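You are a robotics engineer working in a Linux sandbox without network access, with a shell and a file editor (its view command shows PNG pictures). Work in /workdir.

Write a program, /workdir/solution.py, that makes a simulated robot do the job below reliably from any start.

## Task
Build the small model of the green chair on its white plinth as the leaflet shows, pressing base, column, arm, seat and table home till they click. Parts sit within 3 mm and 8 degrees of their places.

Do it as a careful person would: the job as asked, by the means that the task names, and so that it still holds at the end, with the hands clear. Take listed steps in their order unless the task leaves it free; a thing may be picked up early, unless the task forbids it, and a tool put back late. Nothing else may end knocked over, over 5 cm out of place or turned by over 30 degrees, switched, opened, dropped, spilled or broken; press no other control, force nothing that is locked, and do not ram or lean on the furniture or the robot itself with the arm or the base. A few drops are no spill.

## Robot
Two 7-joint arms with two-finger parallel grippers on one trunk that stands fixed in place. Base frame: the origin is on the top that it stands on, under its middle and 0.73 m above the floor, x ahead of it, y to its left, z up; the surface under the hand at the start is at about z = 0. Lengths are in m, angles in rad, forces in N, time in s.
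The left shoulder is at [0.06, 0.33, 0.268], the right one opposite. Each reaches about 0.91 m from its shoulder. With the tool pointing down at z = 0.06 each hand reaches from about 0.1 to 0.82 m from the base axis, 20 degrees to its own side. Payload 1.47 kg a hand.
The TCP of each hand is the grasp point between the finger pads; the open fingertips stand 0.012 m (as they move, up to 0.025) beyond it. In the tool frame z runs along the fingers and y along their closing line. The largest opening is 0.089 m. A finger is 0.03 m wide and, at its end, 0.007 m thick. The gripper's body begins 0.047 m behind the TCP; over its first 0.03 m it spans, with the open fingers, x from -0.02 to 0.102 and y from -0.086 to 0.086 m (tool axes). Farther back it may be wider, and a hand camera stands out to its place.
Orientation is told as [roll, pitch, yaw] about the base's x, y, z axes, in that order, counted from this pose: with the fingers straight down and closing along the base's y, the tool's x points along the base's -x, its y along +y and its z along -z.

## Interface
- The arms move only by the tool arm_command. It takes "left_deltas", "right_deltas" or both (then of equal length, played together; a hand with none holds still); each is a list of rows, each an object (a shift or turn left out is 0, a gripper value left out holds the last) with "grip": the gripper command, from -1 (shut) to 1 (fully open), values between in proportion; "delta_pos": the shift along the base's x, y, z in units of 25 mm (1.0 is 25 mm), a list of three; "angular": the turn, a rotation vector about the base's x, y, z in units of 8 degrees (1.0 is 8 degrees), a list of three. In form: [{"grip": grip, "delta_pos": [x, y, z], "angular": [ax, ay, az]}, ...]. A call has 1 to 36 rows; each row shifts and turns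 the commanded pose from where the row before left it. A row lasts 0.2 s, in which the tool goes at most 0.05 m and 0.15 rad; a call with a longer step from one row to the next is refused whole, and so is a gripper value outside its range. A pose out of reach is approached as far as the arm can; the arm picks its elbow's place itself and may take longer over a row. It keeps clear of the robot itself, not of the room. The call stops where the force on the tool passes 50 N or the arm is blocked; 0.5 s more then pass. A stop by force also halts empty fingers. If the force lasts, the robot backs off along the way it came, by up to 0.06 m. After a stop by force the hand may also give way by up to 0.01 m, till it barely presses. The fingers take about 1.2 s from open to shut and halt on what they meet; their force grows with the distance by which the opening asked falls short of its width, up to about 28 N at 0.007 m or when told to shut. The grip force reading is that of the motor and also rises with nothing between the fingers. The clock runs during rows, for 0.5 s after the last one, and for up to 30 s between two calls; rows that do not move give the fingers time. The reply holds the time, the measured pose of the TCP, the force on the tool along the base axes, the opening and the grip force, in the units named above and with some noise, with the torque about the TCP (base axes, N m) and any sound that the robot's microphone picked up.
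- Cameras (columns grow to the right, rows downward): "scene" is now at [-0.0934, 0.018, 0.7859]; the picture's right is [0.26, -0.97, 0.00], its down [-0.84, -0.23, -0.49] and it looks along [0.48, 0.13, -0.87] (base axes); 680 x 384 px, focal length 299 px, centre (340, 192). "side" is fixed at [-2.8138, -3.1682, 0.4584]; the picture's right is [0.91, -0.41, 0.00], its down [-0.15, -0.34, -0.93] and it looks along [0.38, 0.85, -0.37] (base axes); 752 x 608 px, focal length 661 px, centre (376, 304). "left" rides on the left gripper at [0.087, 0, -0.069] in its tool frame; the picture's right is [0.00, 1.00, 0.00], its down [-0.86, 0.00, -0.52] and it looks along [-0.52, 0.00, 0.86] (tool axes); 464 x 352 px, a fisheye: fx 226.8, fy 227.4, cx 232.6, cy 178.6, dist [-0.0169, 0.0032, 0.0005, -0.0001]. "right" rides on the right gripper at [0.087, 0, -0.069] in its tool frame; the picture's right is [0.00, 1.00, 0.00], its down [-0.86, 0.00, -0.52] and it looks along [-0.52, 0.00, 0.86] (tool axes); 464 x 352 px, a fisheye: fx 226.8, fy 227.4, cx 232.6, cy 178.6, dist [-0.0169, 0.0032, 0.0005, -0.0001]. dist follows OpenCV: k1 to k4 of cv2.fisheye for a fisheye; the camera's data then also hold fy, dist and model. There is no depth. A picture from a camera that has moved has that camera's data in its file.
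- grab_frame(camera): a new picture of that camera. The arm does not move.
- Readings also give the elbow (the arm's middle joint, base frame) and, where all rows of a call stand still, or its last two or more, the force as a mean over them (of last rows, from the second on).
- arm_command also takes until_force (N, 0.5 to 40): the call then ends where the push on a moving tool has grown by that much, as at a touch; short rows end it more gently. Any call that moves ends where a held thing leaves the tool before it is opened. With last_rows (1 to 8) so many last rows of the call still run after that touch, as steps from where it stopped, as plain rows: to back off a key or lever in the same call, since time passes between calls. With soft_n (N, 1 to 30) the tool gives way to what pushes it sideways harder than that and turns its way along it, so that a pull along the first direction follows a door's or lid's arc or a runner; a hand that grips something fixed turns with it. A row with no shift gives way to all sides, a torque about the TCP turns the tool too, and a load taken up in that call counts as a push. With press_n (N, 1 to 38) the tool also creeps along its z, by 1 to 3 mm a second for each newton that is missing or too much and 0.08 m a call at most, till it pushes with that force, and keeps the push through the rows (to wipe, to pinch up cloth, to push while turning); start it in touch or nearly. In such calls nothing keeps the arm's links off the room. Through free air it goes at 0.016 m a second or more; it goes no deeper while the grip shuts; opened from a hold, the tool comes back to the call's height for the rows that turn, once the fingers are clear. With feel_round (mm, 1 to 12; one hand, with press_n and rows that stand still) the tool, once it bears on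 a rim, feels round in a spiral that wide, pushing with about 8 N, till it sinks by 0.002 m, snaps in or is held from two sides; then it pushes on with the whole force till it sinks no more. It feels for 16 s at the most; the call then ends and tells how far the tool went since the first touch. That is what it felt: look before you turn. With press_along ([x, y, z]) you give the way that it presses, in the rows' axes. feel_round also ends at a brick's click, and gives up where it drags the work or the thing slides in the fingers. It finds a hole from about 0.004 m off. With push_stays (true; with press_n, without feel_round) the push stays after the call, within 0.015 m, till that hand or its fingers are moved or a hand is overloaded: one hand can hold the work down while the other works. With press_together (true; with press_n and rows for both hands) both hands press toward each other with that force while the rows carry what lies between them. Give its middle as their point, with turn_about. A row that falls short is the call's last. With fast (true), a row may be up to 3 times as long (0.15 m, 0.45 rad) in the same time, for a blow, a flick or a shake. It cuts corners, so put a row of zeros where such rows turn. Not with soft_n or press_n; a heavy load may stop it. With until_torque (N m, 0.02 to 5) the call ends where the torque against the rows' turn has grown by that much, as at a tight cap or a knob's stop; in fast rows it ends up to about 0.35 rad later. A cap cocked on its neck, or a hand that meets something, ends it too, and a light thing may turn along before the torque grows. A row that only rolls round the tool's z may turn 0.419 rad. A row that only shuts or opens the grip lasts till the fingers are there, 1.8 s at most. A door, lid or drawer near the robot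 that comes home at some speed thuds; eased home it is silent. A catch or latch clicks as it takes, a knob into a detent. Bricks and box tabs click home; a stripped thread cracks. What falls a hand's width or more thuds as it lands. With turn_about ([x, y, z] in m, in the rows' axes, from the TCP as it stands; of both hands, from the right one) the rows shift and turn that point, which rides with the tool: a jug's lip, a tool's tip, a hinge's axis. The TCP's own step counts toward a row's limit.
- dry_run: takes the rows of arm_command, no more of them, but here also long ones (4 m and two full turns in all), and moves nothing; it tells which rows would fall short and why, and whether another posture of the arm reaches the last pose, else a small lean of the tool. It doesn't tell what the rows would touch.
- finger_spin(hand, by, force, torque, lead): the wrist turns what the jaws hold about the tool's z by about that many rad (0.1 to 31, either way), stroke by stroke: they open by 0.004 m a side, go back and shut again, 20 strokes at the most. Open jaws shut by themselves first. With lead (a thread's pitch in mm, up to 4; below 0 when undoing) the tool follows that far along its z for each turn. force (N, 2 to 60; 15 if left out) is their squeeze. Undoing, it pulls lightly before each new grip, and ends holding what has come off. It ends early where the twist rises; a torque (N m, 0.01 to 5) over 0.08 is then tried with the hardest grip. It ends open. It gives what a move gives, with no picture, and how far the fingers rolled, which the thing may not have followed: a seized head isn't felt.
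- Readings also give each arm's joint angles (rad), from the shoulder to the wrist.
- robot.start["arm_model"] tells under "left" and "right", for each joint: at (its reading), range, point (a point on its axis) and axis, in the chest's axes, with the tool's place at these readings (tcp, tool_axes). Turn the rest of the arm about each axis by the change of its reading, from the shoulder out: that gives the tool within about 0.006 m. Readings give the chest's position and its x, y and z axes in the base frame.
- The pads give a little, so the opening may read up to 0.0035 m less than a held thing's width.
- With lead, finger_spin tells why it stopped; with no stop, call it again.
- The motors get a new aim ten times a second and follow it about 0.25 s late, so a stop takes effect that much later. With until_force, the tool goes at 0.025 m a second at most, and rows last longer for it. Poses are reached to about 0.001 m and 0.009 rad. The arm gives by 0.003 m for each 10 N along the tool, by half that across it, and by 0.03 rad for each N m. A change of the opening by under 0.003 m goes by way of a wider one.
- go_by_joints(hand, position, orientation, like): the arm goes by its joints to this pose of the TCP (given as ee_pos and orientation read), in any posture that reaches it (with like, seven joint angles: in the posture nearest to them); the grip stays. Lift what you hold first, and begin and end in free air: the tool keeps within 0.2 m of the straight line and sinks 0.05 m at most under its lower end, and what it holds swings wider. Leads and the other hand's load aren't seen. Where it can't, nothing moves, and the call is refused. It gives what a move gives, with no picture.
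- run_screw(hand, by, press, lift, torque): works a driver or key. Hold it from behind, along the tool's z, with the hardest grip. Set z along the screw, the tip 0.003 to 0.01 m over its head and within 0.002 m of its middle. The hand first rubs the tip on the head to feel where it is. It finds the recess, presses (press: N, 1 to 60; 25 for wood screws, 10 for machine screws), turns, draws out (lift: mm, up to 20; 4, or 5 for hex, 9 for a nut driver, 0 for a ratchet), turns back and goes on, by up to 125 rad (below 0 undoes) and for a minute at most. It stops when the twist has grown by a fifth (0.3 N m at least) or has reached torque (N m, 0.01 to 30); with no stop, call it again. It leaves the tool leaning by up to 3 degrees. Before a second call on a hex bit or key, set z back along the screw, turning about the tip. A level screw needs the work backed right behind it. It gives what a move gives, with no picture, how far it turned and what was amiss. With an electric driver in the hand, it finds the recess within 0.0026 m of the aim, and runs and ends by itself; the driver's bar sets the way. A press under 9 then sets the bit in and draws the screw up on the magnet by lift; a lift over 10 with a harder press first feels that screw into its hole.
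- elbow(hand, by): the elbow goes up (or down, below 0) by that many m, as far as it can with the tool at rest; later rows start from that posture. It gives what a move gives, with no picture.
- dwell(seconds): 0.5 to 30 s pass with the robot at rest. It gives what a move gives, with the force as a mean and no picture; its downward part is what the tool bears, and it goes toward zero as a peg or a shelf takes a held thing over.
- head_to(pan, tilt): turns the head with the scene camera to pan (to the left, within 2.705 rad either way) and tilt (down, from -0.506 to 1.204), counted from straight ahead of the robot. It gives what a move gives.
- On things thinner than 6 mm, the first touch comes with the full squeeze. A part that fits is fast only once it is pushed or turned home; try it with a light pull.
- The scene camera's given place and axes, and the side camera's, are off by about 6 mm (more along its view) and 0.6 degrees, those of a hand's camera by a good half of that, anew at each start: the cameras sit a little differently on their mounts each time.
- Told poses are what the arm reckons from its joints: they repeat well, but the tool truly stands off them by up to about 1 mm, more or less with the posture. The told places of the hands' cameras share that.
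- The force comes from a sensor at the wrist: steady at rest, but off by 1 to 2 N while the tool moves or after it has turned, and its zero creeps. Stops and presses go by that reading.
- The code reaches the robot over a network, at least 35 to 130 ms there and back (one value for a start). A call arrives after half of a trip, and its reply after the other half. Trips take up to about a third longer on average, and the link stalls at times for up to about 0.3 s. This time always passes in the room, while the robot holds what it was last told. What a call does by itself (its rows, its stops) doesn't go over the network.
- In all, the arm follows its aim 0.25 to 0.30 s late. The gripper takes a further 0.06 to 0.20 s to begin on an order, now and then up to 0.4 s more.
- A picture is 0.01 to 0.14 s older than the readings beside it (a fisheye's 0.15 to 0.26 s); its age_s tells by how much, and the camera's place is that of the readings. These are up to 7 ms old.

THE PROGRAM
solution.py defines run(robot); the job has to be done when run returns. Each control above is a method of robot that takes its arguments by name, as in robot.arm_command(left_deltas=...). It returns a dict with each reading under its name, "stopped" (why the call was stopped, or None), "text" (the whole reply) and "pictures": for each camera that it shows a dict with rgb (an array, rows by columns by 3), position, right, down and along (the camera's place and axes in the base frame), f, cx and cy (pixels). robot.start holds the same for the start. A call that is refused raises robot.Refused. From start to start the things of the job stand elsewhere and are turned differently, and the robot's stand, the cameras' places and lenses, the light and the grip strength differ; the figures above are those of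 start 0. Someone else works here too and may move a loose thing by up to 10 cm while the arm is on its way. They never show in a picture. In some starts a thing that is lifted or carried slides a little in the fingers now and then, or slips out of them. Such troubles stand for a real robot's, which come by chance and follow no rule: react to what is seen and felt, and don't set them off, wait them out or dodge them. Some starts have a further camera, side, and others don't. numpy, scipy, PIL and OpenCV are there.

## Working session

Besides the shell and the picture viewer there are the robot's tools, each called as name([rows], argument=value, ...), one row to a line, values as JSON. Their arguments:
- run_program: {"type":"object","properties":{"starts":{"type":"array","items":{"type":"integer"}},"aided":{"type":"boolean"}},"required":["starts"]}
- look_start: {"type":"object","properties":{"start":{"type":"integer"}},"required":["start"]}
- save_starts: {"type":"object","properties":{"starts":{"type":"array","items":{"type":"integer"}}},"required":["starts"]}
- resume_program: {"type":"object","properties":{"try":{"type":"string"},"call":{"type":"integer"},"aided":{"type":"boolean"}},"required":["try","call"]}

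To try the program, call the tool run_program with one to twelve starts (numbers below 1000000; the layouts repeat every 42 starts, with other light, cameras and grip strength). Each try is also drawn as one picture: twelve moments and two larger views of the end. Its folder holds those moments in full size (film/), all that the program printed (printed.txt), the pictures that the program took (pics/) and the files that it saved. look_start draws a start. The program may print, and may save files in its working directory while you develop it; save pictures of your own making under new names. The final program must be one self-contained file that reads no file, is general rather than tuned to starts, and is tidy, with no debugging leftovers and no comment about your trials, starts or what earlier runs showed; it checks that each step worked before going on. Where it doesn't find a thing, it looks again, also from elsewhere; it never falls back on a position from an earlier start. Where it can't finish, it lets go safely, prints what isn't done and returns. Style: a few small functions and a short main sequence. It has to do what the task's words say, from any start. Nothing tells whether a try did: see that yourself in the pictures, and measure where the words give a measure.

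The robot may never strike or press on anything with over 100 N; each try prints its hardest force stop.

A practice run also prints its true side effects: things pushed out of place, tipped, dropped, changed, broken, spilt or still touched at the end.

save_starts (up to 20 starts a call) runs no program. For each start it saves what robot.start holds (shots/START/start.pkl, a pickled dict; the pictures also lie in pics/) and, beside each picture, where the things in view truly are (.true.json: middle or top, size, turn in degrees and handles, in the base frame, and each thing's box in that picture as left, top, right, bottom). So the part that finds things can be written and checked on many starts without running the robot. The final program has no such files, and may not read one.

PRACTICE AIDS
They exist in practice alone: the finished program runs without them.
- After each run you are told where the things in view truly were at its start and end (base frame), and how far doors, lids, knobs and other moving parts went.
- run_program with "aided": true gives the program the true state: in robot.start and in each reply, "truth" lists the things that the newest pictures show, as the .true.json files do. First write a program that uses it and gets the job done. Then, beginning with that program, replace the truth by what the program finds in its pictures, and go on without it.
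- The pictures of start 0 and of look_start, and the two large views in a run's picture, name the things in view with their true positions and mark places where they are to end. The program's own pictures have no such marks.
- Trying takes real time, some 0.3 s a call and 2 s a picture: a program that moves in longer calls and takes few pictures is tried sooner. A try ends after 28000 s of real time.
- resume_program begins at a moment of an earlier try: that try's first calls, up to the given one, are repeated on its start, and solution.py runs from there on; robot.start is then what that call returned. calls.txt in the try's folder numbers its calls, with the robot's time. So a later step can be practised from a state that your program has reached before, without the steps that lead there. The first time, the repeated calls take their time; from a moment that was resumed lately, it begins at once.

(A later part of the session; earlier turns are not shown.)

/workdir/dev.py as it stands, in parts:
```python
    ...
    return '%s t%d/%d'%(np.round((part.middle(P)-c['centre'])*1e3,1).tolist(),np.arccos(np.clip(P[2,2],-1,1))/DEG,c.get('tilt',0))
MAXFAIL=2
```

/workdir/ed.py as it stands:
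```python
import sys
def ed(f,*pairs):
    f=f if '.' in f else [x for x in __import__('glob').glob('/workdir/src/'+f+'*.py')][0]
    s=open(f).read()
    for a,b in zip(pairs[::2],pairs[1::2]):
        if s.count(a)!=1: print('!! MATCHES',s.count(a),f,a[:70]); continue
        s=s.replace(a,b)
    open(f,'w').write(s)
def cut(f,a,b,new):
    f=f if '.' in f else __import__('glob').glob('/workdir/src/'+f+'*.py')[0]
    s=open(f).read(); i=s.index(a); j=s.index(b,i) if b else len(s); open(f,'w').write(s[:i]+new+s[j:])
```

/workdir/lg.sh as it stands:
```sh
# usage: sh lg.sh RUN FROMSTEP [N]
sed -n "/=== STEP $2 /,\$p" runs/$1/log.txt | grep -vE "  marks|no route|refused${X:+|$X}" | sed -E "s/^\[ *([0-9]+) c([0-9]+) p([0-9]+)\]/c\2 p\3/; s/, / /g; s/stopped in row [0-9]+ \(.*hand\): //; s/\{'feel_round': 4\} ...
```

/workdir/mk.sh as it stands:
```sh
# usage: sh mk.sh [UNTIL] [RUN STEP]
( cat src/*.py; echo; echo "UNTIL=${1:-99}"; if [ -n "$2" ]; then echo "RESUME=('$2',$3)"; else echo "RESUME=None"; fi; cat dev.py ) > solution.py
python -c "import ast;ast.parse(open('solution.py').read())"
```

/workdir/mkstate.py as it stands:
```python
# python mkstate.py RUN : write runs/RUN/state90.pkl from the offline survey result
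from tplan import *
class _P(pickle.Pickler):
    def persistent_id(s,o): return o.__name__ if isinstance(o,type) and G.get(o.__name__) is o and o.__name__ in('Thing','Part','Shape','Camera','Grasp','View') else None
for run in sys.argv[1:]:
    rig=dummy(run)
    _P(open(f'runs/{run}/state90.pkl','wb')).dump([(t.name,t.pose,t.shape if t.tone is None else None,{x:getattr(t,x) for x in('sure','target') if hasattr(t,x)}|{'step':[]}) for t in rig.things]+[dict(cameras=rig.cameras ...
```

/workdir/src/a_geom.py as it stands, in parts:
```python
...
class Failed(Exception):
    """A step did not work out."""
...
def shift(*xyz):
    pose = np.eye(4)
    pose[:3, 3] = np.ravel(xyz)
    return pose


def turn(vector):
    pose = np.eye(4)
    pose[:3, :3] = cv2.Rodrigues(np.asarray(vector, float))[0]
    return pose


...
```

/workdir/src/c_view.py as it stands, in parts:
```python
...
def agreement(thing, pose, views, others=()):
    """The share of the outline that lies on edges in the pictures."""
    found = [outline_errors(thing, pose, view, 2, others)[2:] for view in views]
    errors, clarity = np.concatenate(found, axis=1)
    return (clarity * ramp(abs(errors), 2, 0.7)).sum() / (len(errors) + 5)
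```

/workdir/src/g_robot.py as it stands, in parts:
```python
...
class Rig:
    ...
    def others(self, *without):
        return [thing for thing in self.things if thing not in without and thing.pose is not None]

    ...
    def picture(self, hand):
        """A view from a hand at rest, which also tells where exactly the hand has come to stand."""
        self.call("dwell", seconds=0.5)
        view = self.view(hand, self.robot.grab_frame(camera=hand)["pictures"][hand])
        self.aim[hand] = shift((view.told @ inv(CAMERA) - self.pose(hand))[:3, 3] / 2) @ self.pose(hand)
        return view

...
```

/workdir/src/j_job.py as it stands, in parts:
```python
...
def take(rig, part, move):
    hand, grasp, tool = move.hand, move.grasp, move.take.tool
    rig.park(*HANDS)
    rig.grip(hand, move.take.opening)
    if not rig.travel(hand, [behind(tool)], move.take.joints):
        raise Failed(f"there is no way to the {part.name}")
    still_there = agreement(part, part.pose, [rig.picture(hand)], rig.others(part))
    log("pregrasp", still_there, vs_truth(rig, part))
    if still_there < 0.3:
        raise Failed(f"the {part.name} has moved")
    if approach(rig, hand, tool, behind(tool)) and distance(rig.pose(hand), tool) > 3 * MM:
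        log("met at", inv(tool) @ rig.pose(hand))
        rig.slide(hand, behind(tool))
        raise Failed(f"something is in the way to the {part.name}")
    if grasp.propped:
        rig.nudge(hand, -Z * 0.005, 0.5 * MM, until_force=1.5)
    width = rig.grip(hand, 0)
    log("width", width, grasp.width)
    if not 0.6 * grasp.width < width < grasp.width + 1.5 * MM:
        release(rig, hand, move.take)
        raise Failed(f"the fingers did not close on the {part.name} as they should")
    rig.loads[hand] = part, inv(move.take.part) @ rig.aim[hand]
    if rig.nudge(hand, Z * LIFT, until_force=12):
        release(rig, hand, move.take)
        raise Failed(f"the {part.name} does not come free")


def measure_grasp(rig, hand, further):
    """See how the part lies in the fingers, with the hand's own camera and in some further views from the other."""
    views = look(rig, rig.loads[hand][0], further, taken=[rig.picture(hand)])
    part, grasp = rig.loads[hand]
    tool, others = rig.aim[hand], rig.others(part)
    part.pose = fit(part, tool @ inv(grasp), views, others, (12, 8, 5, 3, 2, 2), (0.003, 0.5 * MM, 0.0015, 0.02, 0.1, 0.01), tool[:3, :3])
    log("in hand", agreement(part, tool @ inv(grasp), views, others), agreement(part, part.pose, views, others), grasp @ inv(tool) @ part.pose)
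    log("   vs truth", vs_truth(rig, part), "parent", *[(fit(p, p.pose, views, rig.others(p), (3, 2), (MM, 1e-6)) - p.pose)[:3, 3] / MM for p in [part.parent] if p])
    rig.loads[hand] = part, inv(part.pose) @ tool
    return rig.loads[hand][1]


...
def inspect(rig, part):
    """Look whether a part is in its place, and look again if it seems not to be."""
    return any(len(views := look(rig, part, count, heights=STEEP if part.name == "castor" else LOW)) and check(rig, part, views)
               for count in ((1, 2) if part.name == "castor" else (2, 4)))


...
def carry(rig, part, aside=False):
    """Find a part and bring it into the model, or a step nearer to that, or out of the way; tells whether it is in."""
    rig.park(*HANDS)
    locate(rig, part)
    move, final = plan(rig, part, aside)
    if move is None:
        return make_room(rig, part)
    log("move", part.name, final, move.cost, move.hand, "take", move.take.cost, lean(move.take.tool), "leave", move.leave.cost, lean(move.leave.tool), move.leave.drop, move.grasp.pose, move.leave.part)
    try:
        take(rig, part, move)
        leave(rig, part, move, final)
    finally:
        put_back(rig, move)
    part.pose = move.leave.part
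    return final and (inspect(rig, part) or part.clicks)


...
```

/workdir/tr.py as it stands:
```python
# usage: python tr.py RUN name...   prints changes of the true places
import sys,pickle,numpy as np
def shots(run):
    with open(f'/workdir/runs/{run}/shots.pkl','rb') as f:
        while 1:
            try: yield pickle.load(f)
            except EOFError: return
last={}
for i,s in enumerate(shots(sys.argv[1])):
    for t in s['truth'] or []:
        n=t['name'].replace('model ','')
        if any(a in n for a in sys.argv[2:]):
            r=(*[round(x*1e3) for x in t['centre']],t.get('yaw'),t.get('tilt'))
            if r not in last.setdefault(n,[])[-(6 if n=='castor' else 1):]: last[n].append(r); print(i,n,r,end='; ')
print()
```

View /workdir/tmp/a.png

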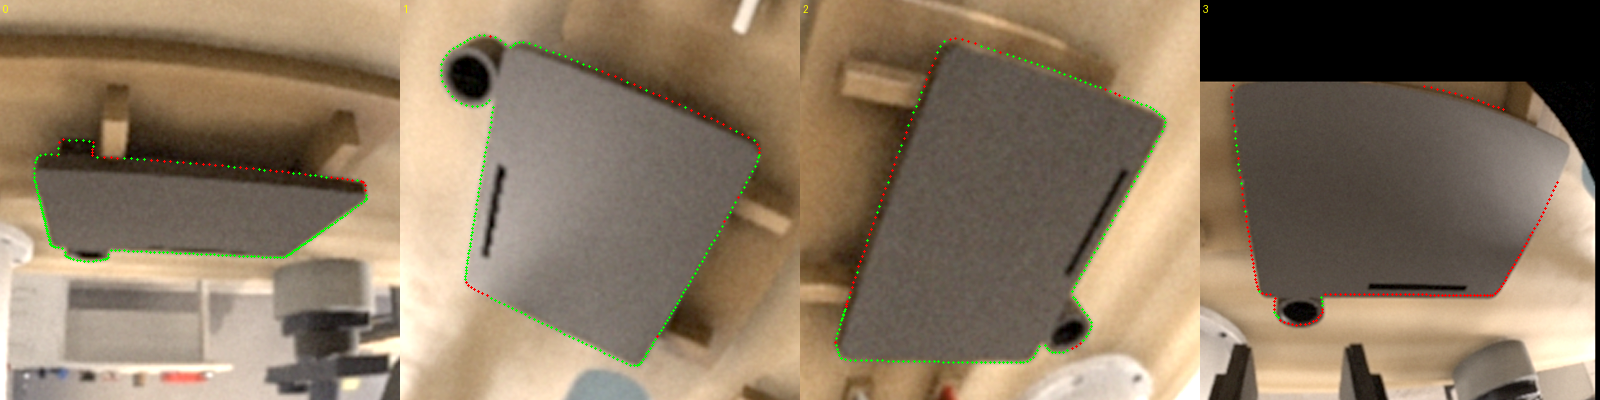

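```bash
cd /workdir && grep -h -A1 "in hand" runs/03[0-9]*/log.txt runs/040*/log.txt | grep -v '^--' | sed -E 's/^\[[^]]*\]//' | paste - - | sed 's/, / /g' | cut -c1-150 | tail -42
```

```text
 in hand 0.6538 0.7217 <[0.5 -1.1 -0.5] [0.2 -0.4 0.5]>	    vs truth [0.7 0.5 -0.4] t0/0 parent [0.493 -0.54 -0.201]
 in hand 0.8606 0.8964 <[-1.1 0.1 -0.6] [0.3 2.7 -0.1]>	    vs truth [0.1 -0.3 -0.6] t2/0 parent [0.29 0.066 -0.064]
 in hand 0.8347 0.8549 <[-0.1 -0.2 -0.2] [0.2 0.1 -0.1]>	    vs truth [0.8 0.2 0.0] t0/0 parent [0.365 -0.231 -0.117]
 in hand 0.7143 0.765 <[-0.7 -0.4 -1.5] [0.5 0.2 0.2]>	    vs truth [-0.2 0.7 -0.5] t0/0 parent [0.332 0.541 -0.551]
 in hand 0.83 0.9477 <[0.2 -1.2 -0.5] [-0.0 -0.1 -0.8]>	    vs truth [0.6 0.6 -0.5] t0/0 parent [0.447 0.061 -0.03]
 in hand 0.2222 0.341 <[-0.5 0.7 0.3] [0.1 0.3 0.1]>	    vs truth [-0.3 1.0 0.3] t0/0 parent [-0.44 0.534 0.13]
 in hand 0.7716 0.8424 <[0.1 -0.5 0.1] [-0.3 -0.5 0.2]>	    vs truth [0.3 0.1 0.1] t0/1 parent [-0.24 -0.382 0.723]
 in hand 0.03794 0.07315 <[2.8 15.3 0.9] [11.1 -2.4 -3.8]>	    vs truth [0.0 -26.0 -4.2] t16/28 parent
 in hand 0.2638 0.8588 <[0.8 0.1 1.3] [-3.2 2.2 2.4]>	    vs truth [0.3 0.6 -0.6] t3/3 parent
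 in hand 0.8624 0.9354 <[0.2 0.2 0.5] [0.2 0.1 -0.3]>	    vs truth [-0.6 -0.8 -0.8] t0/0 parent [-0.083 0.728 -0.972]
 in hand 0.3067 0.5838 <[0.8 -0.1 -0.5] [-0.1 2.5 0.0]>	    vs truth [0.5 0.9 -1.9] t2/0 parent [0.155 0.505 -0.518]
 in hand 0.2889 0.6761 <[-1.1 0.2 -0.7] [0.0 -1.0 -0.0]>	    vs truth [-0.3 0.7 0.2] t0/0 parent [0.217 0.266 -0.852]
 in hand 0.7846 0.7792 <[-0.1 0.1 0.0] [0.1 0.4 -0.0]>	    vs truth [0.4 0.8 -0.5] t0/1 parent [0.313 0.565 -0.467]
 in hand 0.7551 0.7665 <[-0.1 0.1 0.0] [0.1 0.0 -0.0]>	    vs truth [0.1 0.8 0.0] t0/1 parent [0.181 0.438 -0.842]
 in hand 0.06343 0.2995 <[0.3 -0.6 0.4] [-0.5 -0.2 -0.4]>	    vs truth [-0.0 0.3 0.5] t1/1 parent
 in hand 0.3826 0.4065 <[0.9 -0.0 -0.3] [0.0 -0.2 -0.0]>	    vs truth [-0.2 -0.2 -0.3] t0/1 parent [0.056 0.945 -0.49]
 in hand 0.4123 0.4894 <[0.5 -0.0 0.1] [0.1 0.2 -0.0]>	    vs truth [0.1 0.4 -0.3] t0/0 parent [-0.067 0.895 -0.473]
 in hand 0.4585 0.4589 <[0.3 0.1 0.2] [0.1 0.5 -0.0]>	    vs truth [-0.6 0.1 -0.1] t0/0 parent [-0.195 0.847 -0.47]
 in hand 0.4456 0.4635 <[-0.2 0.2 0.5] [0.0 -0.1 0.0]>	    vs truth [-0.7 -0.8 0.3] t0/0 parent [0.081 0.183 0.05]
 in hand 0.5083 0.4968 <[-0.2 0.1 0.5] [0.0 -0.2 0.0]>	    vs truth [-0.4 -1.3 0.2] t0/0 parent [0.074 0.236 0.076]
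 in hand 0.5568 0.6433 <[0.3 0.1 0.4] [-0.0 -0.5 0.0]>	    vs truth [-1.1 -0.6 0.7] t0/0 parent [0.075 0.22 0.071]
 in hand 0.6557 0.6391 <[-0.6 1.3 -0.3] [0.8 0.5 -0.1]>	    vs truth [0.5 -1.1 -0.8] t16/16 parent
 in hand 0.246 0.2222 <[0.9 0.2 -0.1] [0.1 -1.7 -0.0]>	    vs truth [-0.1 -0.8 0.3] t1/0 parent
 in hand 0.5795 0.9027 <[-0.1 1.9 0.5] [-0.6 -0.3 -0.2]>	    vs truth [0.6 -0.9 -0.3] t0/0 parent [0.136 0.187 -0.33]
 in hand 0.565 0.6493 <[0.7 -0.0 -0.1] [0.0 -0.5 -0.0]>	    vs truth [1.0 -1.2 0.1] t0/0 parent [-0.092 0.672 -0.357]
 in hand 0.5773 0.7402 <[-0.3 0.1 1.2] [0.1 0.7 -0.1]>	    vs truth [-0.7 0.2 -0.1] t0/1 parent [-0.162 0.45 -0.22]
 in hand 0.6453 0.6862 <[-0.6 -0.2 0.2] [-0.0 -0.7 0.0]>	    vs truth [0.1 -0.1 0.5] t1/1 parent [0.271 0.421 -0.325]
 in hand 0.6167 0.6167 <[0.1 0.0 0.7] [-0.0 2.2 0.0]>	    vs truth [0.5 -1.1 0.3] t1/0 parent [-0.008 0.227 -0.029]
 in hand 0.6085 0.664 <[-0.2 0.2 0.5] [-0.0 0.2 0.0]>	    vs truth [2.5 -0.9 -1.8] t0/21 parent [0.143 0.713 -0.096]
 in hand 0.7064 0.7167 <[-0.1 0.0 0.5] [-0.0 0.1 0.0]>	    vs truth [2.3 -0.5 -1.6] t0/21 parent [0.19 0.623 -0.014]
 in hand 0.6914 0.7214 <[-0.3 0.1 0.4] [-0.0 0.1 0.0]>	    vs truth [1.9 -0.2 -0.9] t0/21 parent [0.142 0.693 -0.075]
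 in hand 0.78 0.7973 <[-0.2 -0.0 -0.2] [0.1 1.5 -0.1]>	    vs truth [0.4 -0.3 -0.7] t1/1 parent [0.231 -0.1 0.142]
 in hand 0.7462 0.772 <[-0.1 0.0 -0.2] [-0.0 0.8 0.0]>	    vs truth [-0.2 -0.6 -1.0] t0/1 parent [0.239 -0.017 0.004]
 in hand 0.7796 0.7798 <[-0.2 0.0 -0.1] [-0.0 -0.0 0.0]>	    vs truth [0.4 -0.5 -1.1] t0/2 parent [0.145 -0.034 -0.233]
 in hand 0.6861 0.8783 <[0.2 1.3 0.2] [1.0 0.2 -0.1]>	    vs truth [0.2 0.1 0.2] t0/0 parent [0.235 -0.217 -0.271]
 in hand 0.5933 0.6247 <[0.3 -0.0 0.2] [0.0 -1.2 -0.0]>	    vs truth [0.2 -0.5 -0.9] t1/0 parent [0.416 0.013 0.027]
 in hand 0.5977 0.5726 <[0.3 -0.1 0.1] [-0.0 -1.4 0.0]>	    vs truth [0.1 0.3 -0.6] t1/1 parent [0.431 0.054 0.015]
 in hand 0.6838 0.7635 <[1.4 -0.1 0.5] [0.0 -2.8 0.0]>	    vs truth [-0.2 0.8 -0.2] t2/3 parent [0.355 0.097 0.16]
 in hand 0.5168 0.609 <[-0.1 -0.2 0.4] [-0.0 -0.6 -0.0]>	    vs truth [0.6 -0.1 0.2] t0/0 parent [0.494 0.061 0.007]
 in hand 0.4517 0.5495 <[-0.1 -0.2 0.6] [0.0 -1.9 -0.0]>	    vs truth [1.5 -0.0 -0.7] t1/0 parent [0.164 0.03 0.031]
 in hand 0.5809 0.7356 <[-1.3 0.1 0.7] [0.0 2.3 0.0]>	    vs truth [-0.3 0.6 0.5] t2/1 parent [0.102 -0.179 -0.11]
 in hand 0.4628 0.4824 <[0.4 -0.0 -0.2] [0.0 -0.7 0.0]>	    vs truth [0.5 0.0 -1.4] t0/1 parent [0.636 -0.496 0.252]
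```

```bash
cd /workdir && python - <<'E'
from ed import *
ed('j','''    still_there = agreement(part, part.pose, [rig.picture(hand)], rig.others(part))
''','''    views, others = [rig.picture(hand)], rig.others(part)
    still_there = agreement(part, fit(part, part.pose, views, others, (4, 2), (MM, 1e-6)), views, others)
''',
'''    part.pose = fit(part, tool @ inv(grasp), views, others, (12, 8, 5, 3, 2, 2), (0.003, 0.5 * MM, 0.0015, 0.02, 0.1, 0.01), tool[:3, :3])
''','''    doubt, best = np.array([0.003, 0.5 * MM, 0.0015, 0.02, 0.1, 0.01]), -1
    for slip in RANDOM.normal(0, 2 * doubt, (20, 6)) * np.sign(range(20))[:, None]:
        guess = tool @ shift(slip[:3]) @ turn(slip[3:]) @ inv(grasp)
        pose = fit(part, guess, views, others, (12, 8, 5, 3, 2, 2), doubt, tool[:3, :3])
        if (sure := agreement(part, pose, views, others)) > best + 0.1:
            part.pose, best = pose, sure
        if best > SURE:
            break
''',
'''    return final and (inspect(rig, part) or part.clicks)
''','''    if final and not inspect(rig, part):
        if not part.clicks:
            raise Failed(f"the {part.name} does not stay in its place")
        print(f"The {part.name} has clicked, but it is not seen in its place.")
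    return final
''')
ed('dev.py','MAXFAIL=2','MAXFAIL=3')
E
sh mk.sh
```

```text
(no output)
```

run_program(starts=[1,2,4,7,8,10,12,14,25,26,34,40], aided=true)

```text
start 1: the simulator could not run this start; take another

start 2: the simulator could not run this start; take another

start 4: the program ran to its end; ended at 1406 s after 674 calls; force stops 0; side effects: none; picture: runs/042_start4/film.png
truly, at the start (base frame, m): model castor middle [0.148, 0.04, 0.011], turned 103.0 degrees; model castor middle [0.189, -0.008, 0.011], turned 1.0 degrees; model castor middle [0.177, 0.082, 0.011], turned -169.0 degrees; model castor middle [0.163, 0.317, 0.011], turned 166.0 degrees; model castor middle [0.197, 0.215, 0.011], turned 49.0 degrees; model tablet middle [0.286, -0.079, 0.03], turned -89.0 degrees; model bottle middle [0.16, 0.152, 0.023], turned -21.0 degrees; model sign middle [0.238, -0.08, 0.027], turned -89.0 degrees; model star base middle [0.442, -0.131, 0.022], turned -90.0 degrees; model column middle [0.338, 0.406, 0.051], turned -89.0 degrees; model swing arm middle [0.229, 0.409, 0.055], turned 124.0 degrees; model seat middle [0.398, 0.248, 0.07], turned 104.0 degrees; model table middle [0.228, -0.196, 0.022], turned -10.0 degrees; model parts board middle [0.377, 0.336, 0.014], turned -89.0 degrees; leaflet middle [0.635, 0.104, 0.133], turned -90.0 degrees; castor strip middle [0.239, 0.104, 0.007], turned -90.0 degrees
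truly, at the end (base frame, m): model castor middle [0.489, 0.104, 0.027], turned 32.0 degrees; model castor middle [0.419, -0.263, 0.008], turned -70.0 degrees; model tablet middle [0.286, -0.079, 0.03], turned -89.0 degrees; model bottle middle [0.16, 0.152, 0.023], turned -21.0 degrees; model sign middle [0.31, 0.104, 0.031], turned -90.0 degrees; model star base middle [0.442, -0.131, 0.022], turned -90.0 degrees; model column middle [0.338, 0.406, 0.051], turned -89.0 degrees; model swing arm middle [0.229, 0.409, 0.055], turned 124.0 degrees; model seat middle [0.582, -0.218, 0.058], turned 65.0 degrees; model table middle [0.228, -0.196, 0.022], turned -10.0 degrees; lamp post middle [0.434, -0.401, 0.097], turned -90.0 degrees
truly, parts that move: display table bottle holder slides from 0 (shut) to 86 (open) mm: 0 at the start, 0 to 0 on the way, 0 at the end
Stopped, as the fingers did not close on the castor as they should. Not built in: castor, star base, column, swing arm, seat, table, tablet, bottle

start 7: the program ran to its end; ended at 1460 s after 750 calls; force stops 0; side effects: none; picture: runs/042_start7/film.png
truly, at the start (base frame, m): model castor middle [0.195, 0.176, 0.011], turned -162.0 degrees; model castor middle [0.149, 0.136, 0.011], turned -76.0 degrees; model castor middle [0.276, 0.126, 0.011], turned -51.0 degrees; model castor middle [0.225, 0.027, 0.025], turned -138.0 degrees; model castor middle [0.365, -0.021, 0.011], turned 177.0 degrees; model tablet middle [0.276, -0.086, 0.03], turned -90.0 degrees; model bottle middle [0.192, -0.106, 0.023], turned -14.0 degrees; model sign middle [0.228, -0.086, 0.027], turned -90.0 degrees; model star base middle [0.439, -0.178, 0.022], turned -88.0 degrees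; model column middle [0.306, 0.42, 0.051], turned -92.0 degrees; model swing arm middle [0.223, 0.4, 0.055], turned -36.0 degrees; model seat middle [0.409, 0.337, 0.077], turned -92.0 degrees; model table middle [0.272, -0.215, 0.027], turned -90.0 degrees; leaflet middle [0.633, 0.027, 0.133], turned -90.0 degrees; board marker middle [0.342, -0.339, 0.071], turned -90.0 degrees; model table rest middle [0.274, -0.168, 0.014], turned -90.0 degrees
truly, at the end (base frame, m): model castor middle [0.344, 0.152, 0.027], turned 166.0 degrees; model tablet middle [0.248, 0.097, 0.219], turned -90.0 degrees; model bottle middle [0.226, 0.16, 0.217], turned 77.0 degrees; model sign middle [0.31, 0.104, 0.031], turned -90.0 degrees; model star base middle [0.411, 0.111, 0.054], turned -18.0 degrees; model swing arm middle [0.37, 0.133, 0.155], turned -90.0 degrees; model seat middle [0.414, 0.104, 0.18], turned -90.0 degrees; model table middle [0.277, 0.112, 0.2], turned -90.0 degrees; lamp post middle [0.434, -0.401, 0.097], turned -90.0 degrees

start 8: the program ran to its end; ended at 1885 s after 883 calls; force stops 0; side effects: none; picture: runs/042_start8/film.png
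truly, at the start (base frame, m): model castor middle [0.239, 0.148, 0.025], turned 10.0 degrees; model castor middle [0.279, 0.001, 0.023], turned -113.0 degrees; model castor middle [0.196, -0.02, 0.011], turned 1.0 degrees; model castor middle [0.397, 0.225, 0.011], turned 92.0 degrees; model castor middle [0.172, -0.115, 0.011], turned 131.0 degrees; model tablet middle [0.276, -0.086, 0.03], turned -90.0 degrees; model bottle middle [0.189, 0.08, 0.009], turned 179.0 degrees; model sign middle [0.228, -0.086, 0.027], turned -90.0 degrees; model star base middle [0.439, -0.114, 0.022], turned -88.0 degrees; model column middle [0.324, 0.419, 0.051], turned -90.0 degrees; model swing arm middle [0.119, 0.122, 0.043], turned 84.0 degrees; model seat middle [0.46, 0.402, 0.07], turned -172.0 degrees; model table middle [0.272, -0.216, 0.027], turned -90.0 degrees; leaflet middle [0.635, 0.104, 0.133], turned -90.0 degrees; model parts board middle [0.362, 0.349, 0.014], turned -90.0 degrees; castor strip middle [0.255, 0.106, 0.007], turned -88.0 degrees
truly, at the end (base frame, m): model castor middle [0.344, 0.151, 0.027], turned 119.0 degrees; model castor middle [0.49, 0.104, 0.027], turned -60.0 degrees; model castor middle [0.434, 0.18, 0.027], turned 176.0 degrees; model tablet middle [0.249, 0.1, 0.219], turned -90.0 degrees; model bottle middle [0.228, 0.163, 0.217], turned -174.0 degrees; model sign middle [0.31, 0.105, 0.031], turned -90.0 degrees; model star base middle [0.403, 0.1, 0.054], turned 126.0 degrees; model swing arm middle [0.37, 0.134, 0.155], turned -91.0 degrees; model seat middle [0.414, 0.104, 0.18], turned -90.0 degrees; model table middle [0.278, 0.114, 0.2], turned -90.0 degrees; lamp post middle [0.434, -0.401, 0.097], turned -90.0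 degrees
truly, parts that move: display table bottle holder slides from 0 (shut) to 86 (open) mm: 0 at the start, 0 to 0 on the way, 0 at the end

start 10: the program ran to its end; ended at 1850 s after 904 calls; force stops 0; side effects: none; picture: runs/042_start10/film.png
truly, at the start (base frame, m): model castor middle [0.186, 0.087, 0.011], turned -77.0 degrees; model castor middle [0.173, 0.253, 0.011], turned -65.0 degrees; model castor middle [0.145, 0.095, 0.011], turned -154.0 degrees; model castor middle [0.194, 0.159, 0.008], turned -96.0 degrees; model tablet middle [0.266, -0.084, 0.03], turned -89.0 degrees; model bottle middle [0.161, 0.041, 0.023], turned 117.0 degrees; model star base middle [0.43, -0.126, 0.022], turned -93.0 degrees; model column middle [0.324, 0.419, 0.051], turned -90.0 degrees; model swing arm middle [0.315, 0.226, 0.026], turned 31.0 degrees; model seat middle [0.429, 0.294, 0.073], turned 21.0 degrees; model table middle [0.264, -0.214, 0.027], turned -89.0 degrees; leaflet middle [0.635, 0.104, 0.133], turned -90.0 degrees; model parts board middle [0.361, 0.349, 0.014], turned -90.0 degrees; model table rest middle [0.265, -0.167, 0.014], turned -89.0 degrees; lamp post middle [0.434, -0.401, 0.097], turned -90.0 degrees; board marker middle [0.342, -0.339, 0.071], turned -90.0 degrees
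truly, at the end (base frame, m): model castor middle [0.344, 0.057, 0.027], turned 163.0 degrees; model castor middle [0.434, 0.18, 0.027], turned 86.0 degrees; model castor middle [0.344, 0.151, 0.027], turned 136.0 degrees; model tablet middle [0.265, -0.084, 0.03], turned -89.0 degrees; model bottle middle [0.161, 0.041, 0.023], turned 117.0 degrees; model sign middle [0.309, 0.105, 0.031], turned -90.0 degrees; model star base middle [0.437, -0.203, 0.022], turned -73.0 degrees; model column middle [0.324, 0.419, 0.051], turned -90.0 degrees; model swing arm middle [0.576, -0.255, 0.009], turned 45.0 degrees; model seat middle [0.429, 0.294, 0.073], turned 21.0 degrees; model table middle [0.115, -0.155, 0.009], turned -175.0 degrees; lamp post middle [0.434, -0.401, 0.097], turned -90.0 degrees
truly, parts that move: display table bottle holder slides from 0 (shut) to 86 (open) mm: 0 at the start, 0 to 0 on the way, 0 at the end
Stopped, as the castor is nowhere to be seen. Not built in: castor, star base, column, swing arm, seat, table, tablet, bottle

start 12: the simulator could not run this start; take another

start 14: the simulator could not run this start; take another

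start 25: the program ran to its end; ended at 2369 s after 1089 calls; force stops 1, the hardest at 50 N; side effects: none; picture: runs/042_start25/film.png
truly, at the start (base frame, m): model castor middle [0.184, -0.075, 0.011], turned 119.0 degrees; model castor middle [0.201, 0.264, 0.011], turned 145.0 degrees; model castor middle [0.24, 0.209, 0.026], turned 68.0 degrees; model castor middle [0.366, 0.031, 0.011], turned 36.0 degrees; model castor middle [0.191, 0.201, 0.011], turned -42.0 degrees; model tablet middle [0.276, -0.036, 0.03], turned -90.0 degrees; model bottle middle [0.319, 0.032, 0.017], turned 169.0 degrees; model sign middle [0.228, -0.036, 0.027], turned -90.0 degrees; model star base middle [0.442, -0.081, 0.022], turned -90.0 degrees; model column middle [0.296, 0.467, 0.051], turned -87.0 degrees; model swing arm middle [0.404, 0.478, 0.055], turned -33.0 degrees; model seat middle [0.345, 0.138, 0.075], turned -165.0 degrees; model table middle [0.272, -0.166, 0.027], turned -90.0 degrees; model parts board middle [0.337, 0.399, 0.014], turned -87.0 degrees; board marker middle [0.342, -0.289, 0.071], turned -90.0 degrees; model table rest middle [0.274, -0.119, 0.014], turned -90.0 degrees
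truly, at the end (base frame, m): model tablet middle [0.248, 0.149, 0.219], turned -90.0 degrees; model bottle middle [0.226, 0.21, 0.217], turned -58.0 degrees; model sign middle [0.31, 0.154, 0.031], turned -90.0 degrees; model star base middle [0.411, 0.147, 0.054], turned -162.0 degrees; model swing arm middle [0.37, 0.183, 0.155], turned -90.0 degrees; model seat middle [0.414, 0.154, 0.18], turned -90.0 degrees; model table middle [0.277, 0.162, 0.2], turned -90.0 degrees; lamp post middle [0.434, -0.351, 0.097], turned -90.0 degrees
truly, parts that move: display table bottle holder slides from 0 (shut) to 86 (open) mm: 0 at the start, 0 to 0 on the way, 0 at the end

start 26: the simulator could not run this start; take another

start 34: the program ran to its end; ended at 1235 s after 612 calls; force stops 0; side effects: none; picture: runs/042_start34/film.png
truly, at the start (base frame, m): model castor middle [0.2, 0.171, 0.011], turned 172.0 degrees; model castor middle [0.194, 0.106, 0.011], turned 148.0 degrees; model castor middle [0.149, 0.108, 0.011], turned 144.0 degrees; model castor middle [0.189, 0.031, 0.011], turned -160.0 degrees; model castor middle [0.253, 0.145, 0.023], turned 46.0 degrees; model tablet middle [0.287, 0.024, 0.03], turned -90.0 degrees; model bottle middle [0.154, 0.251, 0.023], turned 171.0 degrees; model sign middle [0.239, 0.024, 0.027], turned -90.0 degrees; model star base middle [0.442, -0.031, 0.022], turned -90.0 degrees; model column middle [0.261, 0.516, 0.051], turned -93.0 degrees; model swing arm middle [0.229, 0.367, 0.055], turned 103.0 degrees; model seat middle [0.475, 0.479, 0.06], turned -83.0 degrees; model table middle [0.199, -0.14, 0.017], turned -16.0 degrees; leaflet middle [0.635, 0.204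, 0.133], turned -90.0 degrees; model parts board middle [0.295, 0.444, 0.014], turned -93.0 degrees; castor strip middle [0.239, 0.204, 0.007], turned -90.0 degrees
truly, at the end (base frame, m): model castor middle [0.489, 0.203, 0.027], turned -147.0 degrees; model castor middle [0.344, 0.251, 0.027], turned 159.0 degrees; model castor middle [0.433, 0.28, 0.027], turned 34.0 degrees; model tablet middle [0.287, 0.024, 0.03], turned -90.0 degrees; model bottle middle [0.154, 0.251, 0.023], turned 171.0 degrees; model sign middle [0.31, 0.204, 0.031], turned -90.0 degrees; model star base middle [0.403, 0.208, 0.054], turned 54.0 degrees; model column middle [0.409, 0.204, 0.089], turned 0.0 degrees; model swing arm middle [0.37, 0.233, 0.155], turned -91.0 degrees; model seat middle [0.475, 0.479, 0.06], turned -83.0 degrees; model table middle [0.199, -0.14, 0.017], turned -16.0 degrees; lamp post middle [0.434, -0.301, 0.097], turned -90.0 degrees
truly, parts that move: display table bottle holder slides from 0 (shut) to 86 (open) mm: 0 at the start, 0 to 0 on the way, 0 at the end
Stopped, as no hand can grasp the seat. Not built in: seat, table, tablet, bottle

start 40: the simulator could not run this start; take another
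```

```bash
cd /workdir; ls runs | grep 042; for r in runs/042_*; do echo $r $(tail -1 $r/log.txt); grep -E "FAILED|STOPPED|POSTURE" $r/log.txt | cut -c1-130 | head -14; done; df -h . | tail -1; free -m | head -2
```

```text
042_start1
042_start10
042_start12
042_start14
042_start2
042_start25
042_start26
042_start34
042_start4
042_start40
042_start7
042_start8
runs/042_start1 [ 248 c70 p24] swing arm 0.4849 0.8609 <[203.0, 357.7, 11.4] [29.5, -86.7, -46.3]> 0.4802 0.8624 <[203.0, 357.6, 11.4] [29.4, -86.7, -46.3]>
runs/042_start10 [2511 c904 p216] END cpu 429
[1166 c118 p33] POSTURE OFF right [-0.138, -0.215, 0.108, 1.66, 0.131, 1.279, 1.506] [-0.478, -0.995, 0.247, 1.647, 0.149, 1.396, 
[1940 c544 p112] FAILED the castor is nowhere to be seen
[2100 c645 p143] FAILED the castor is nowhere to be seen
[2340 c800 p185] FAILED the castor is nowhere to be seen
[2511 c904 p216] FAILED the castor is nowhere to be seen
runs/042_start12 [1021 c72 p24] bottle 0.3178 0.8499 <[297.7, -17.4, -0.9] [2.0, -2.6, -36.0]> 0.3178 0.5675 <[296.8, -17.3, 27.3] [164.4, -73.4, 1.5]>
runs/042_start14 [1001 c70 p24] bottle 0.3115 0.7787 <[271.1, -33.6, 0.1] [-1.9, -4.2, -172.5]> 0.3092 0.7462 <[270.9, -33.8, -0.9] [-3.8, -0.4, -69.4]>
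runs/042_start2 [1019 c72 p24] swing arm 0.1512 0.2422 <[482.2, 320.9, 25.9] [-123.8, -16.3, 94.5]> 0.1512 0.2215 <[355.1, 254.3, 48.1] [-56.4, -134.6, -94.3]>
[  65 c64 p22] POSTURE OFF left [-0.367, -0.845, 0.007, 2.625, -0.204, 1.248, 1.079] [-0.261, -1.494, -0.063, 2.068, 0.379, 1.469,
runs/042_start25 [2702 c1089 p201] END cpu 362.7
[1513 c370 p77] FAILED the castor does not stay in its place
[1567 c408 p84] FAILED the fingers did not close on the castor as they should
[2203 c821 p156] POSTURE OFF left [-0.161, -0.51, 0.155, 1.744, 0.08, 1.55, 0.002] [-0.344, -1.327, -0.241, 1.693, 0.232, 1.9, -0.
[2203 c821 p156] STOPPED go_by_joints stopped (left hand): the force on the tool passed its limit at 50 N (the readings are from a
[2217 c827 p156] FAILED an arm met something on its way
[2503 c987 p182] FAILED there is no way to carry the bottle
[2585 c1011 p186] FAILED there is no way to carry the bottle
runs/042_start26 [1096 c72 p24] marks 0.4783 0.43 0
runs/042_start34 [1943 c612 p120] END cpu 226.8
[1563 c424 p85] POSTURE OFF left [-0.393, -0.658, -0.002, 2.026, 0.356, 1.772, 1.712] [-0.285, -1.014, -0.118, 2.006, 0.201, 1.908
[1691 c511 p99] FAILED the swing arm slipped out of the fingers
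[1807 c576 p111] FAILED no hand can grasp the seat
[1854 c589 p114] FAILED no hand can grasp the seat
[1894 c600 p117] FAILED no hand can grasp the seat
[1935 c611 p120] FAILED no hand can grasp the seat
runs/042_start4 [2110 c674 p133] END cpu 268.7
[1390 c241 p56] FAILED the castor slipped out of the fingers
[1511 c308 p76] FAILED the castor is nowhere to be seen
[1553 c333 p81] FAILED the castor slipped out of the fingers
[1853 c529 p112] FAILED the castor does not stay in its place
[1999 c592 p123] POSTURE OFF left [0.534, -0.075, -0.487, 2.566, -1.857, 0.567, 0.03] [0.155, 0.015, 0.403, 1.66, -0.254, 1.339, 0
[2064 c640 p129] FAILED the fingers did not close on the castor as they should
[2082 c653 p131] POSTURE OFF right [0.979, -0.325, -0.777, 2.833, -1.257, 0.431, -2.656] [1.788, -0.981, -0.386, 1.874, -0.897, 2.
[2107 c671 p133] FAILED the fingers did not close on the castor as they should
runs/042_start40 [ 233 c72 p24] table 0.669 0.8713 <[331.8, -261.4, 19.1] [-0.9, -0.6, -86.2]> 0.6645 0.8694 <[331.8, -261.4, 19.1] [-0.9, -0.6, -86.2]>
runs/042_start7 [2052 c750 p146] END cpu 194.2
runs/042_start8 [2370 c883 p168] END cpu 257.2
/dev/vda        252G  4.1G   78G   6% /
               total        used        free      shared  buff/cache   available
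Mem:            3984         365        3296          13         553        3619
```

View /workdir/runs/042_start8/film.png

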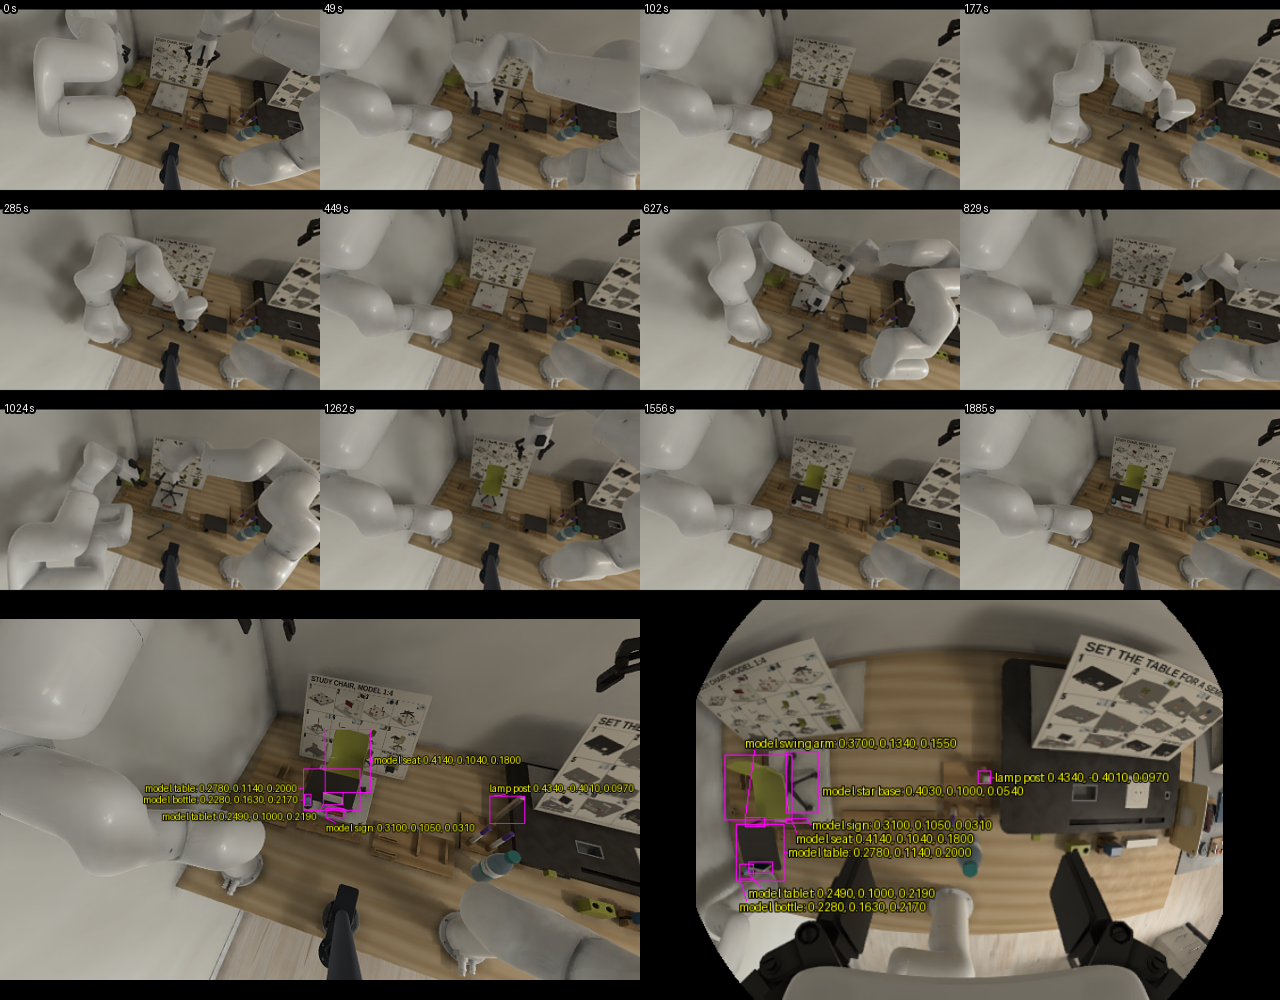

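```bash
cd /workdir && dmesg 2>/dev/null | grep -iE "killed process" | tail -6 | cut -c1-170; grep -h "POSTURE" runs/0[34]*/log.txt | sed 's/, / /g; s/\([0-9]\.[0-9][0-9]\)[0-9]*/\1/g' | cut -c1-200; du -sh runs/042_start8
```

```text
[ 126 c87 p29] POSTURE OFF left [0.99 0.22 0.24 2.08 -0.16 1.03 -0.33] [1.44 -0.00 -0.27 2.53 0.21 0.35 2.67] [1.14 -0.00 0.02 2.53 0.21 0.36 2.66]
[ 191 c140 p40] POSTURE OFF left [1.09 0.31 0.08 2.10 0.24 1.15 0.41] [1.16 -0.10 -0.10 2.71 1.29 0.52 1.89] [1.00 -0.10 0.05 2.71 1.30 0.53 1.89]
[ 392 c255 p60] POSTURE OFF left [-0.17 -0.50 0.16 1.73 0.08 1.55 -0.00] [0.53 0.07 0.05 1.14 -0.25 1.71 -2.31] [0.31 0.07 0.30 1.14 -0.27 1.72 -2.3]
[ 668 c405 p98] POSTURE OFF left [0.36 0.22 0.09 2.12 0.26 0.82 1.35] [0.55 0.01 -0.12 2.51 -0.68 0.27 -0.97] [0.35 0.01 0.07 2.52 -0.70 0.26 -0.95]
[ 703 c433 p106] POSTURE OFF left [0.52 -0.01 -0.09 2.51 -0.40 0.30 -1.23] [0.35 0.03 0.14 2.47 1.16 0.25 1.60] [0.52 0.03 -0.01 2.47 1.17 0.26 1.60]
[ 841 c533 p135] POSTURE OFF left [0.51 -0.19 0.23 2.23 -0.17 1.02 -1.87] [0.70 0.01 -0.54 1.91 0.21 1.24 1.37] [0.39 0.01 -0.23 1.92 0.20 1.23 1.38]
[ 859 c549 p140] POSTURE OFF left [0.51 0.26 0.00 1.98 -0.15 1.10 -0.52] [1.22 0.03 -0.71 2.51 0.30 0.17 2.78] [0.92 0.02 -0.42 2.51 0.24 0.17 2.82]
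[ 864 c554 p141] POSTURE OFF left [1.18 0.03 -0.67 2.51 0.30 0.17 2.78] [0.70 0.03 -0.40 2.39 0.93 0.72 0.26] [0.89 0.04 -0.59 2.39 0.94 0.73 0.25]
[1632 c700 p186] POSTURE OFF left [0.70 0.17 -0.80 1.64 -0.07 1.70 0.66] [-0.38 -0.02 0.33 0.96 0.16 2.26 0.97] [0.06 -0.03 -0.10 0.96 0.15 2.25 0.99]
[  53 c31 p12] POSTURE OFF right [0.75 -0.03 0.26 1.93 0.06 1.14 -0.55] [1.54 -0.00 -0.31 1.79 -0.11 1.72 -1.48] [0.85 -0.00 0.37 1.79 -0.10 1.72 -1.48]
[1166 c118 p33] POSTURE OFF right [-0.13 -0.21 0.10 1.66 0.13 1.27 1.50] [-0.47 -0.99 0.24 1.64 0.14 1.39 0.64] [0.48 -0.80 0.21 1.60 -0.66 1.58 1.21]
[  65 c64 p22] POSTURE OFF left [-0.36 -0.84 0.00 2.62 -0.20 1.24 1.07] [-0.26 -1.49 -0.06 2.06 0.37 1.46 1.60] [-2.43 -0.79 -0.40 1.87 1.51 3.04 0.61]
[2203 c821 p156] POSTURE OFF left [-0.16 -0.51 0.15 1.74 0.08 1.55 0.00] [-0.34 -1.32 -0.24 1.69 0.23 1.9 -0.89] [-0.82 -0.6 -0.10 1.66 0.43 2.00 -0.80]
[1563 c424 p85] POSTURE OFF left [-0.39 -0.65 -0.00 2.02 0.35 1.77 1.71] [-0.28 -1.01 -0.11 2.00 0.20 1.90 2.32] [-1.0 -0.97 0.01 1.96 0.45 2.09 1.84]
[1999 c592 p123] POSTURE OFF left [0.53 -0.07 -0.48 2.56 -1.85 0.56 0.03] [0.15 0.01 0.40 1.66 -0.25 1.33 0.34] [0.73 0.01 -0.18 1.66 -0.24 1.33 0.33]
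[2082 c653 p131] POSTURE OFF right [0.97 -0.32 -0.77 2.83 -1.25 0.43 -2.65] [1.78 -0.98 -0.38 1.87 -0.89 2.13 -2.93] [0.87 -0.25 -0.29 1.45 2.75 -1.62 -0.34]
127M	runs/042_start8
```

```bash
cd /workdir && X="width|pregrasp|sits|in hand|vs truth|lowered|stem" W=150 sh lg.sh 042_start10 4 40; python tr.py 042_start10 castor | tr ';' '\n' | grep -E "\(1[0-9][0-9], " | tail -8 | tr '\n' ';'
```

```text
c292 p61 === STEP 4 castor cpu 129.5
c307 p64 castor 0.63 0.65 <[186.9 85.9 0.8] [-2.9 -7.0 11.3]>
c307 p64 move castor True 0.90 right take 0.59 0° leave 0.01 0° -0.00 <[7.0 0.0 31.0] [180.0 -0.0 0.0]> <[344.5 56.6 16.0] [0.0 0.0 60.0]>
c330 p67 === STEP 5 castor cpu 134.8
c344 p70 castor 0.78 0.68 <[204.3 155.9 9.1] [-117.7 -2.0 106.5]>
c344 p70 move castor False 9.24 left take 1.19 15° leave 0.70 15° 0 <[22.0 0.0 16.0] [-0.0 -90.0 -0.0]> <[149.1 -116.2 8.1] [-94.0 -37.9 -81.0]>
c380 p75 castor 0.00 0.41 <[207.4 -164.3 30.7] [-102.0 100.1 65.6]>
c392 p78 castor 0.21 0.56 <[214.8 -160.5 17.6] [-4.0 -48.4 7.6]>
c403 p81 table 0.60 0.76 <[316.9 -158.7 19.4] [0.2 0.0 0.8]>
c414 p84 star base 0.62 0.93 <[422.1 -125.5 -0.9] [-0.2 -0.0 141.5]>
c414 p84 move star base False 1.95 left take 0.00 0° leave 0.95 0° 0 <[0.0 0.0 59.5] [18.8 -179.0 -0.0]> <[464.6 -141.8 -0.0] [0.0 0.0 119.5]>
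c446 p89 castor 0.41 0.79 <[211.2 -162.5 15.9] [-1.1 -25.8 6.3]>
c461 p92 table 0.78 0.88 <[316.3 -158.9 18.9] [0.1 0.0 0.8]>
c461 p92 move table False 42.03 left take 0.65 0° leave 3.22 4° 0 <[-108.9 -4.9 27.5] [180.0 -0.0 0.0]> <[172.5 -202.8 0.6] [4.1 -2.4 -85.2]>
c495 p97 castor 0.18 0.42 <[172.2 -126.6 2.4] [-27.0 -13.8 -63.3]>
c505 p100 castor 0.19 0.29 <[164.9 -117.0 -0.9] [-10.9 30.3 -66.0]>
c544 p112 seat 0.71 0.87 <[430.3 299.1 12.3] [7.4 -10.0 111.5]>
c544 p112 table 0.57 0.84 <[173.3 -204.6 8.9] [1.6 -7.6 -85.3]>
c544 p112 star base 0.51 0.90 <[464.6 -140.6 -2.3] [-0.0 -0.2 47.6]>
c544 p112 tablet 0.95 0.84 <[265.3 -83.3 12.0] [-0.0 0.0 1.1]>
c544 p112 bottle 0.27 0.88 <[161.3 41.5 -1.5] [0.1 1.3 70.8]>
c544 p112 swing arm 0.27 0.93 <[576.4 -189.9 9.0] [95.1 5.4 70.0]>
c544 p112 column 0.38 0.60 <[323.1 418.9 12.0] [-0.0 -0.0 0.0]>
c544 p112 castor 0.12 0.45 <[506.1 -365.2 79.4] [20.6 -16.7 89.6]>
c544 p112 FAILED the castor is nowhere to be seen
c556 p115 castor 0 0.15 <[502.7 -358.8 87.6] [34.7 27.9 5.0]>
c571 p120 castor 0.28 0.02 <[505.4 -366.9 78.0] [3.4 1.7 -0.2]>
c582 p123 castor 0.00 0.02 <[503.5 -374.7 84.3] [-11.6 2.5 10.1]>
c645 p143 seat 0.79 0.91 <[430.0 298.8 13.0] [7.4 -10.0 111.6]>
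c645 p143 table 0.75 0.86 <[172.9 -204.2 9.8] [1.1 -7.8 -85.3]>
c645 p143 star base 0.56 0.90 <[464.2 -140.9 -1.0] [-0.1 0.1 47.4]>
c645 p143 tablet 0.88 0.91 <[265.2 -84.4 12.0] [-0.0 -0.0 1.1]>
c645 p143 bottle 0.29 0.78 <[160.7 42.4 -3.3] [3.0 -2.4 118.0]>
c645 p143 swing arm 0.42 0.96 <[576.6 -189.8 9.8] [95.1 5.4 70.0]>
c645 p143 column 0.31 0.74 <[323.9 419.0 12.0] [-0.0 -0.0 -0.0]>
c645 p143 castor 0.14 0.27 <[461.8 -112.2 0.9] [33.5 21.1 -69.4]>
c645 p143 FAILED the castor is nowhere to be seen
c656 p146 castor 0.24 0.48 <[473.5 -131.7 12.0] [-82.9 -108.6 72.4]>
c666 p149 castor 0.22 0.51 <[461.1 -148.4 3.6] [-64.0 54.9 30.8]>
c676 p152 star base 0.57 0.91 <[463.8 -141.1 -0.8] [-0.1 0.1 47.5]>
 48 castor (173, 253, 11, -65.0, 0); 48 castor (151, -18, 11, 165.0, 0); 52 castor (194, 159, 8, -96.0, 90); 55 castor (186, 87, 11, -77.0, 0); 65 castor (194, 159, 8, -96.0, 90); 71 castor (155, -108, 55, 149.0, 90); 72 castor (160, -203, 8, 157.0, 90); 96 castor (154, -201, 8, 157.0, 90);
```

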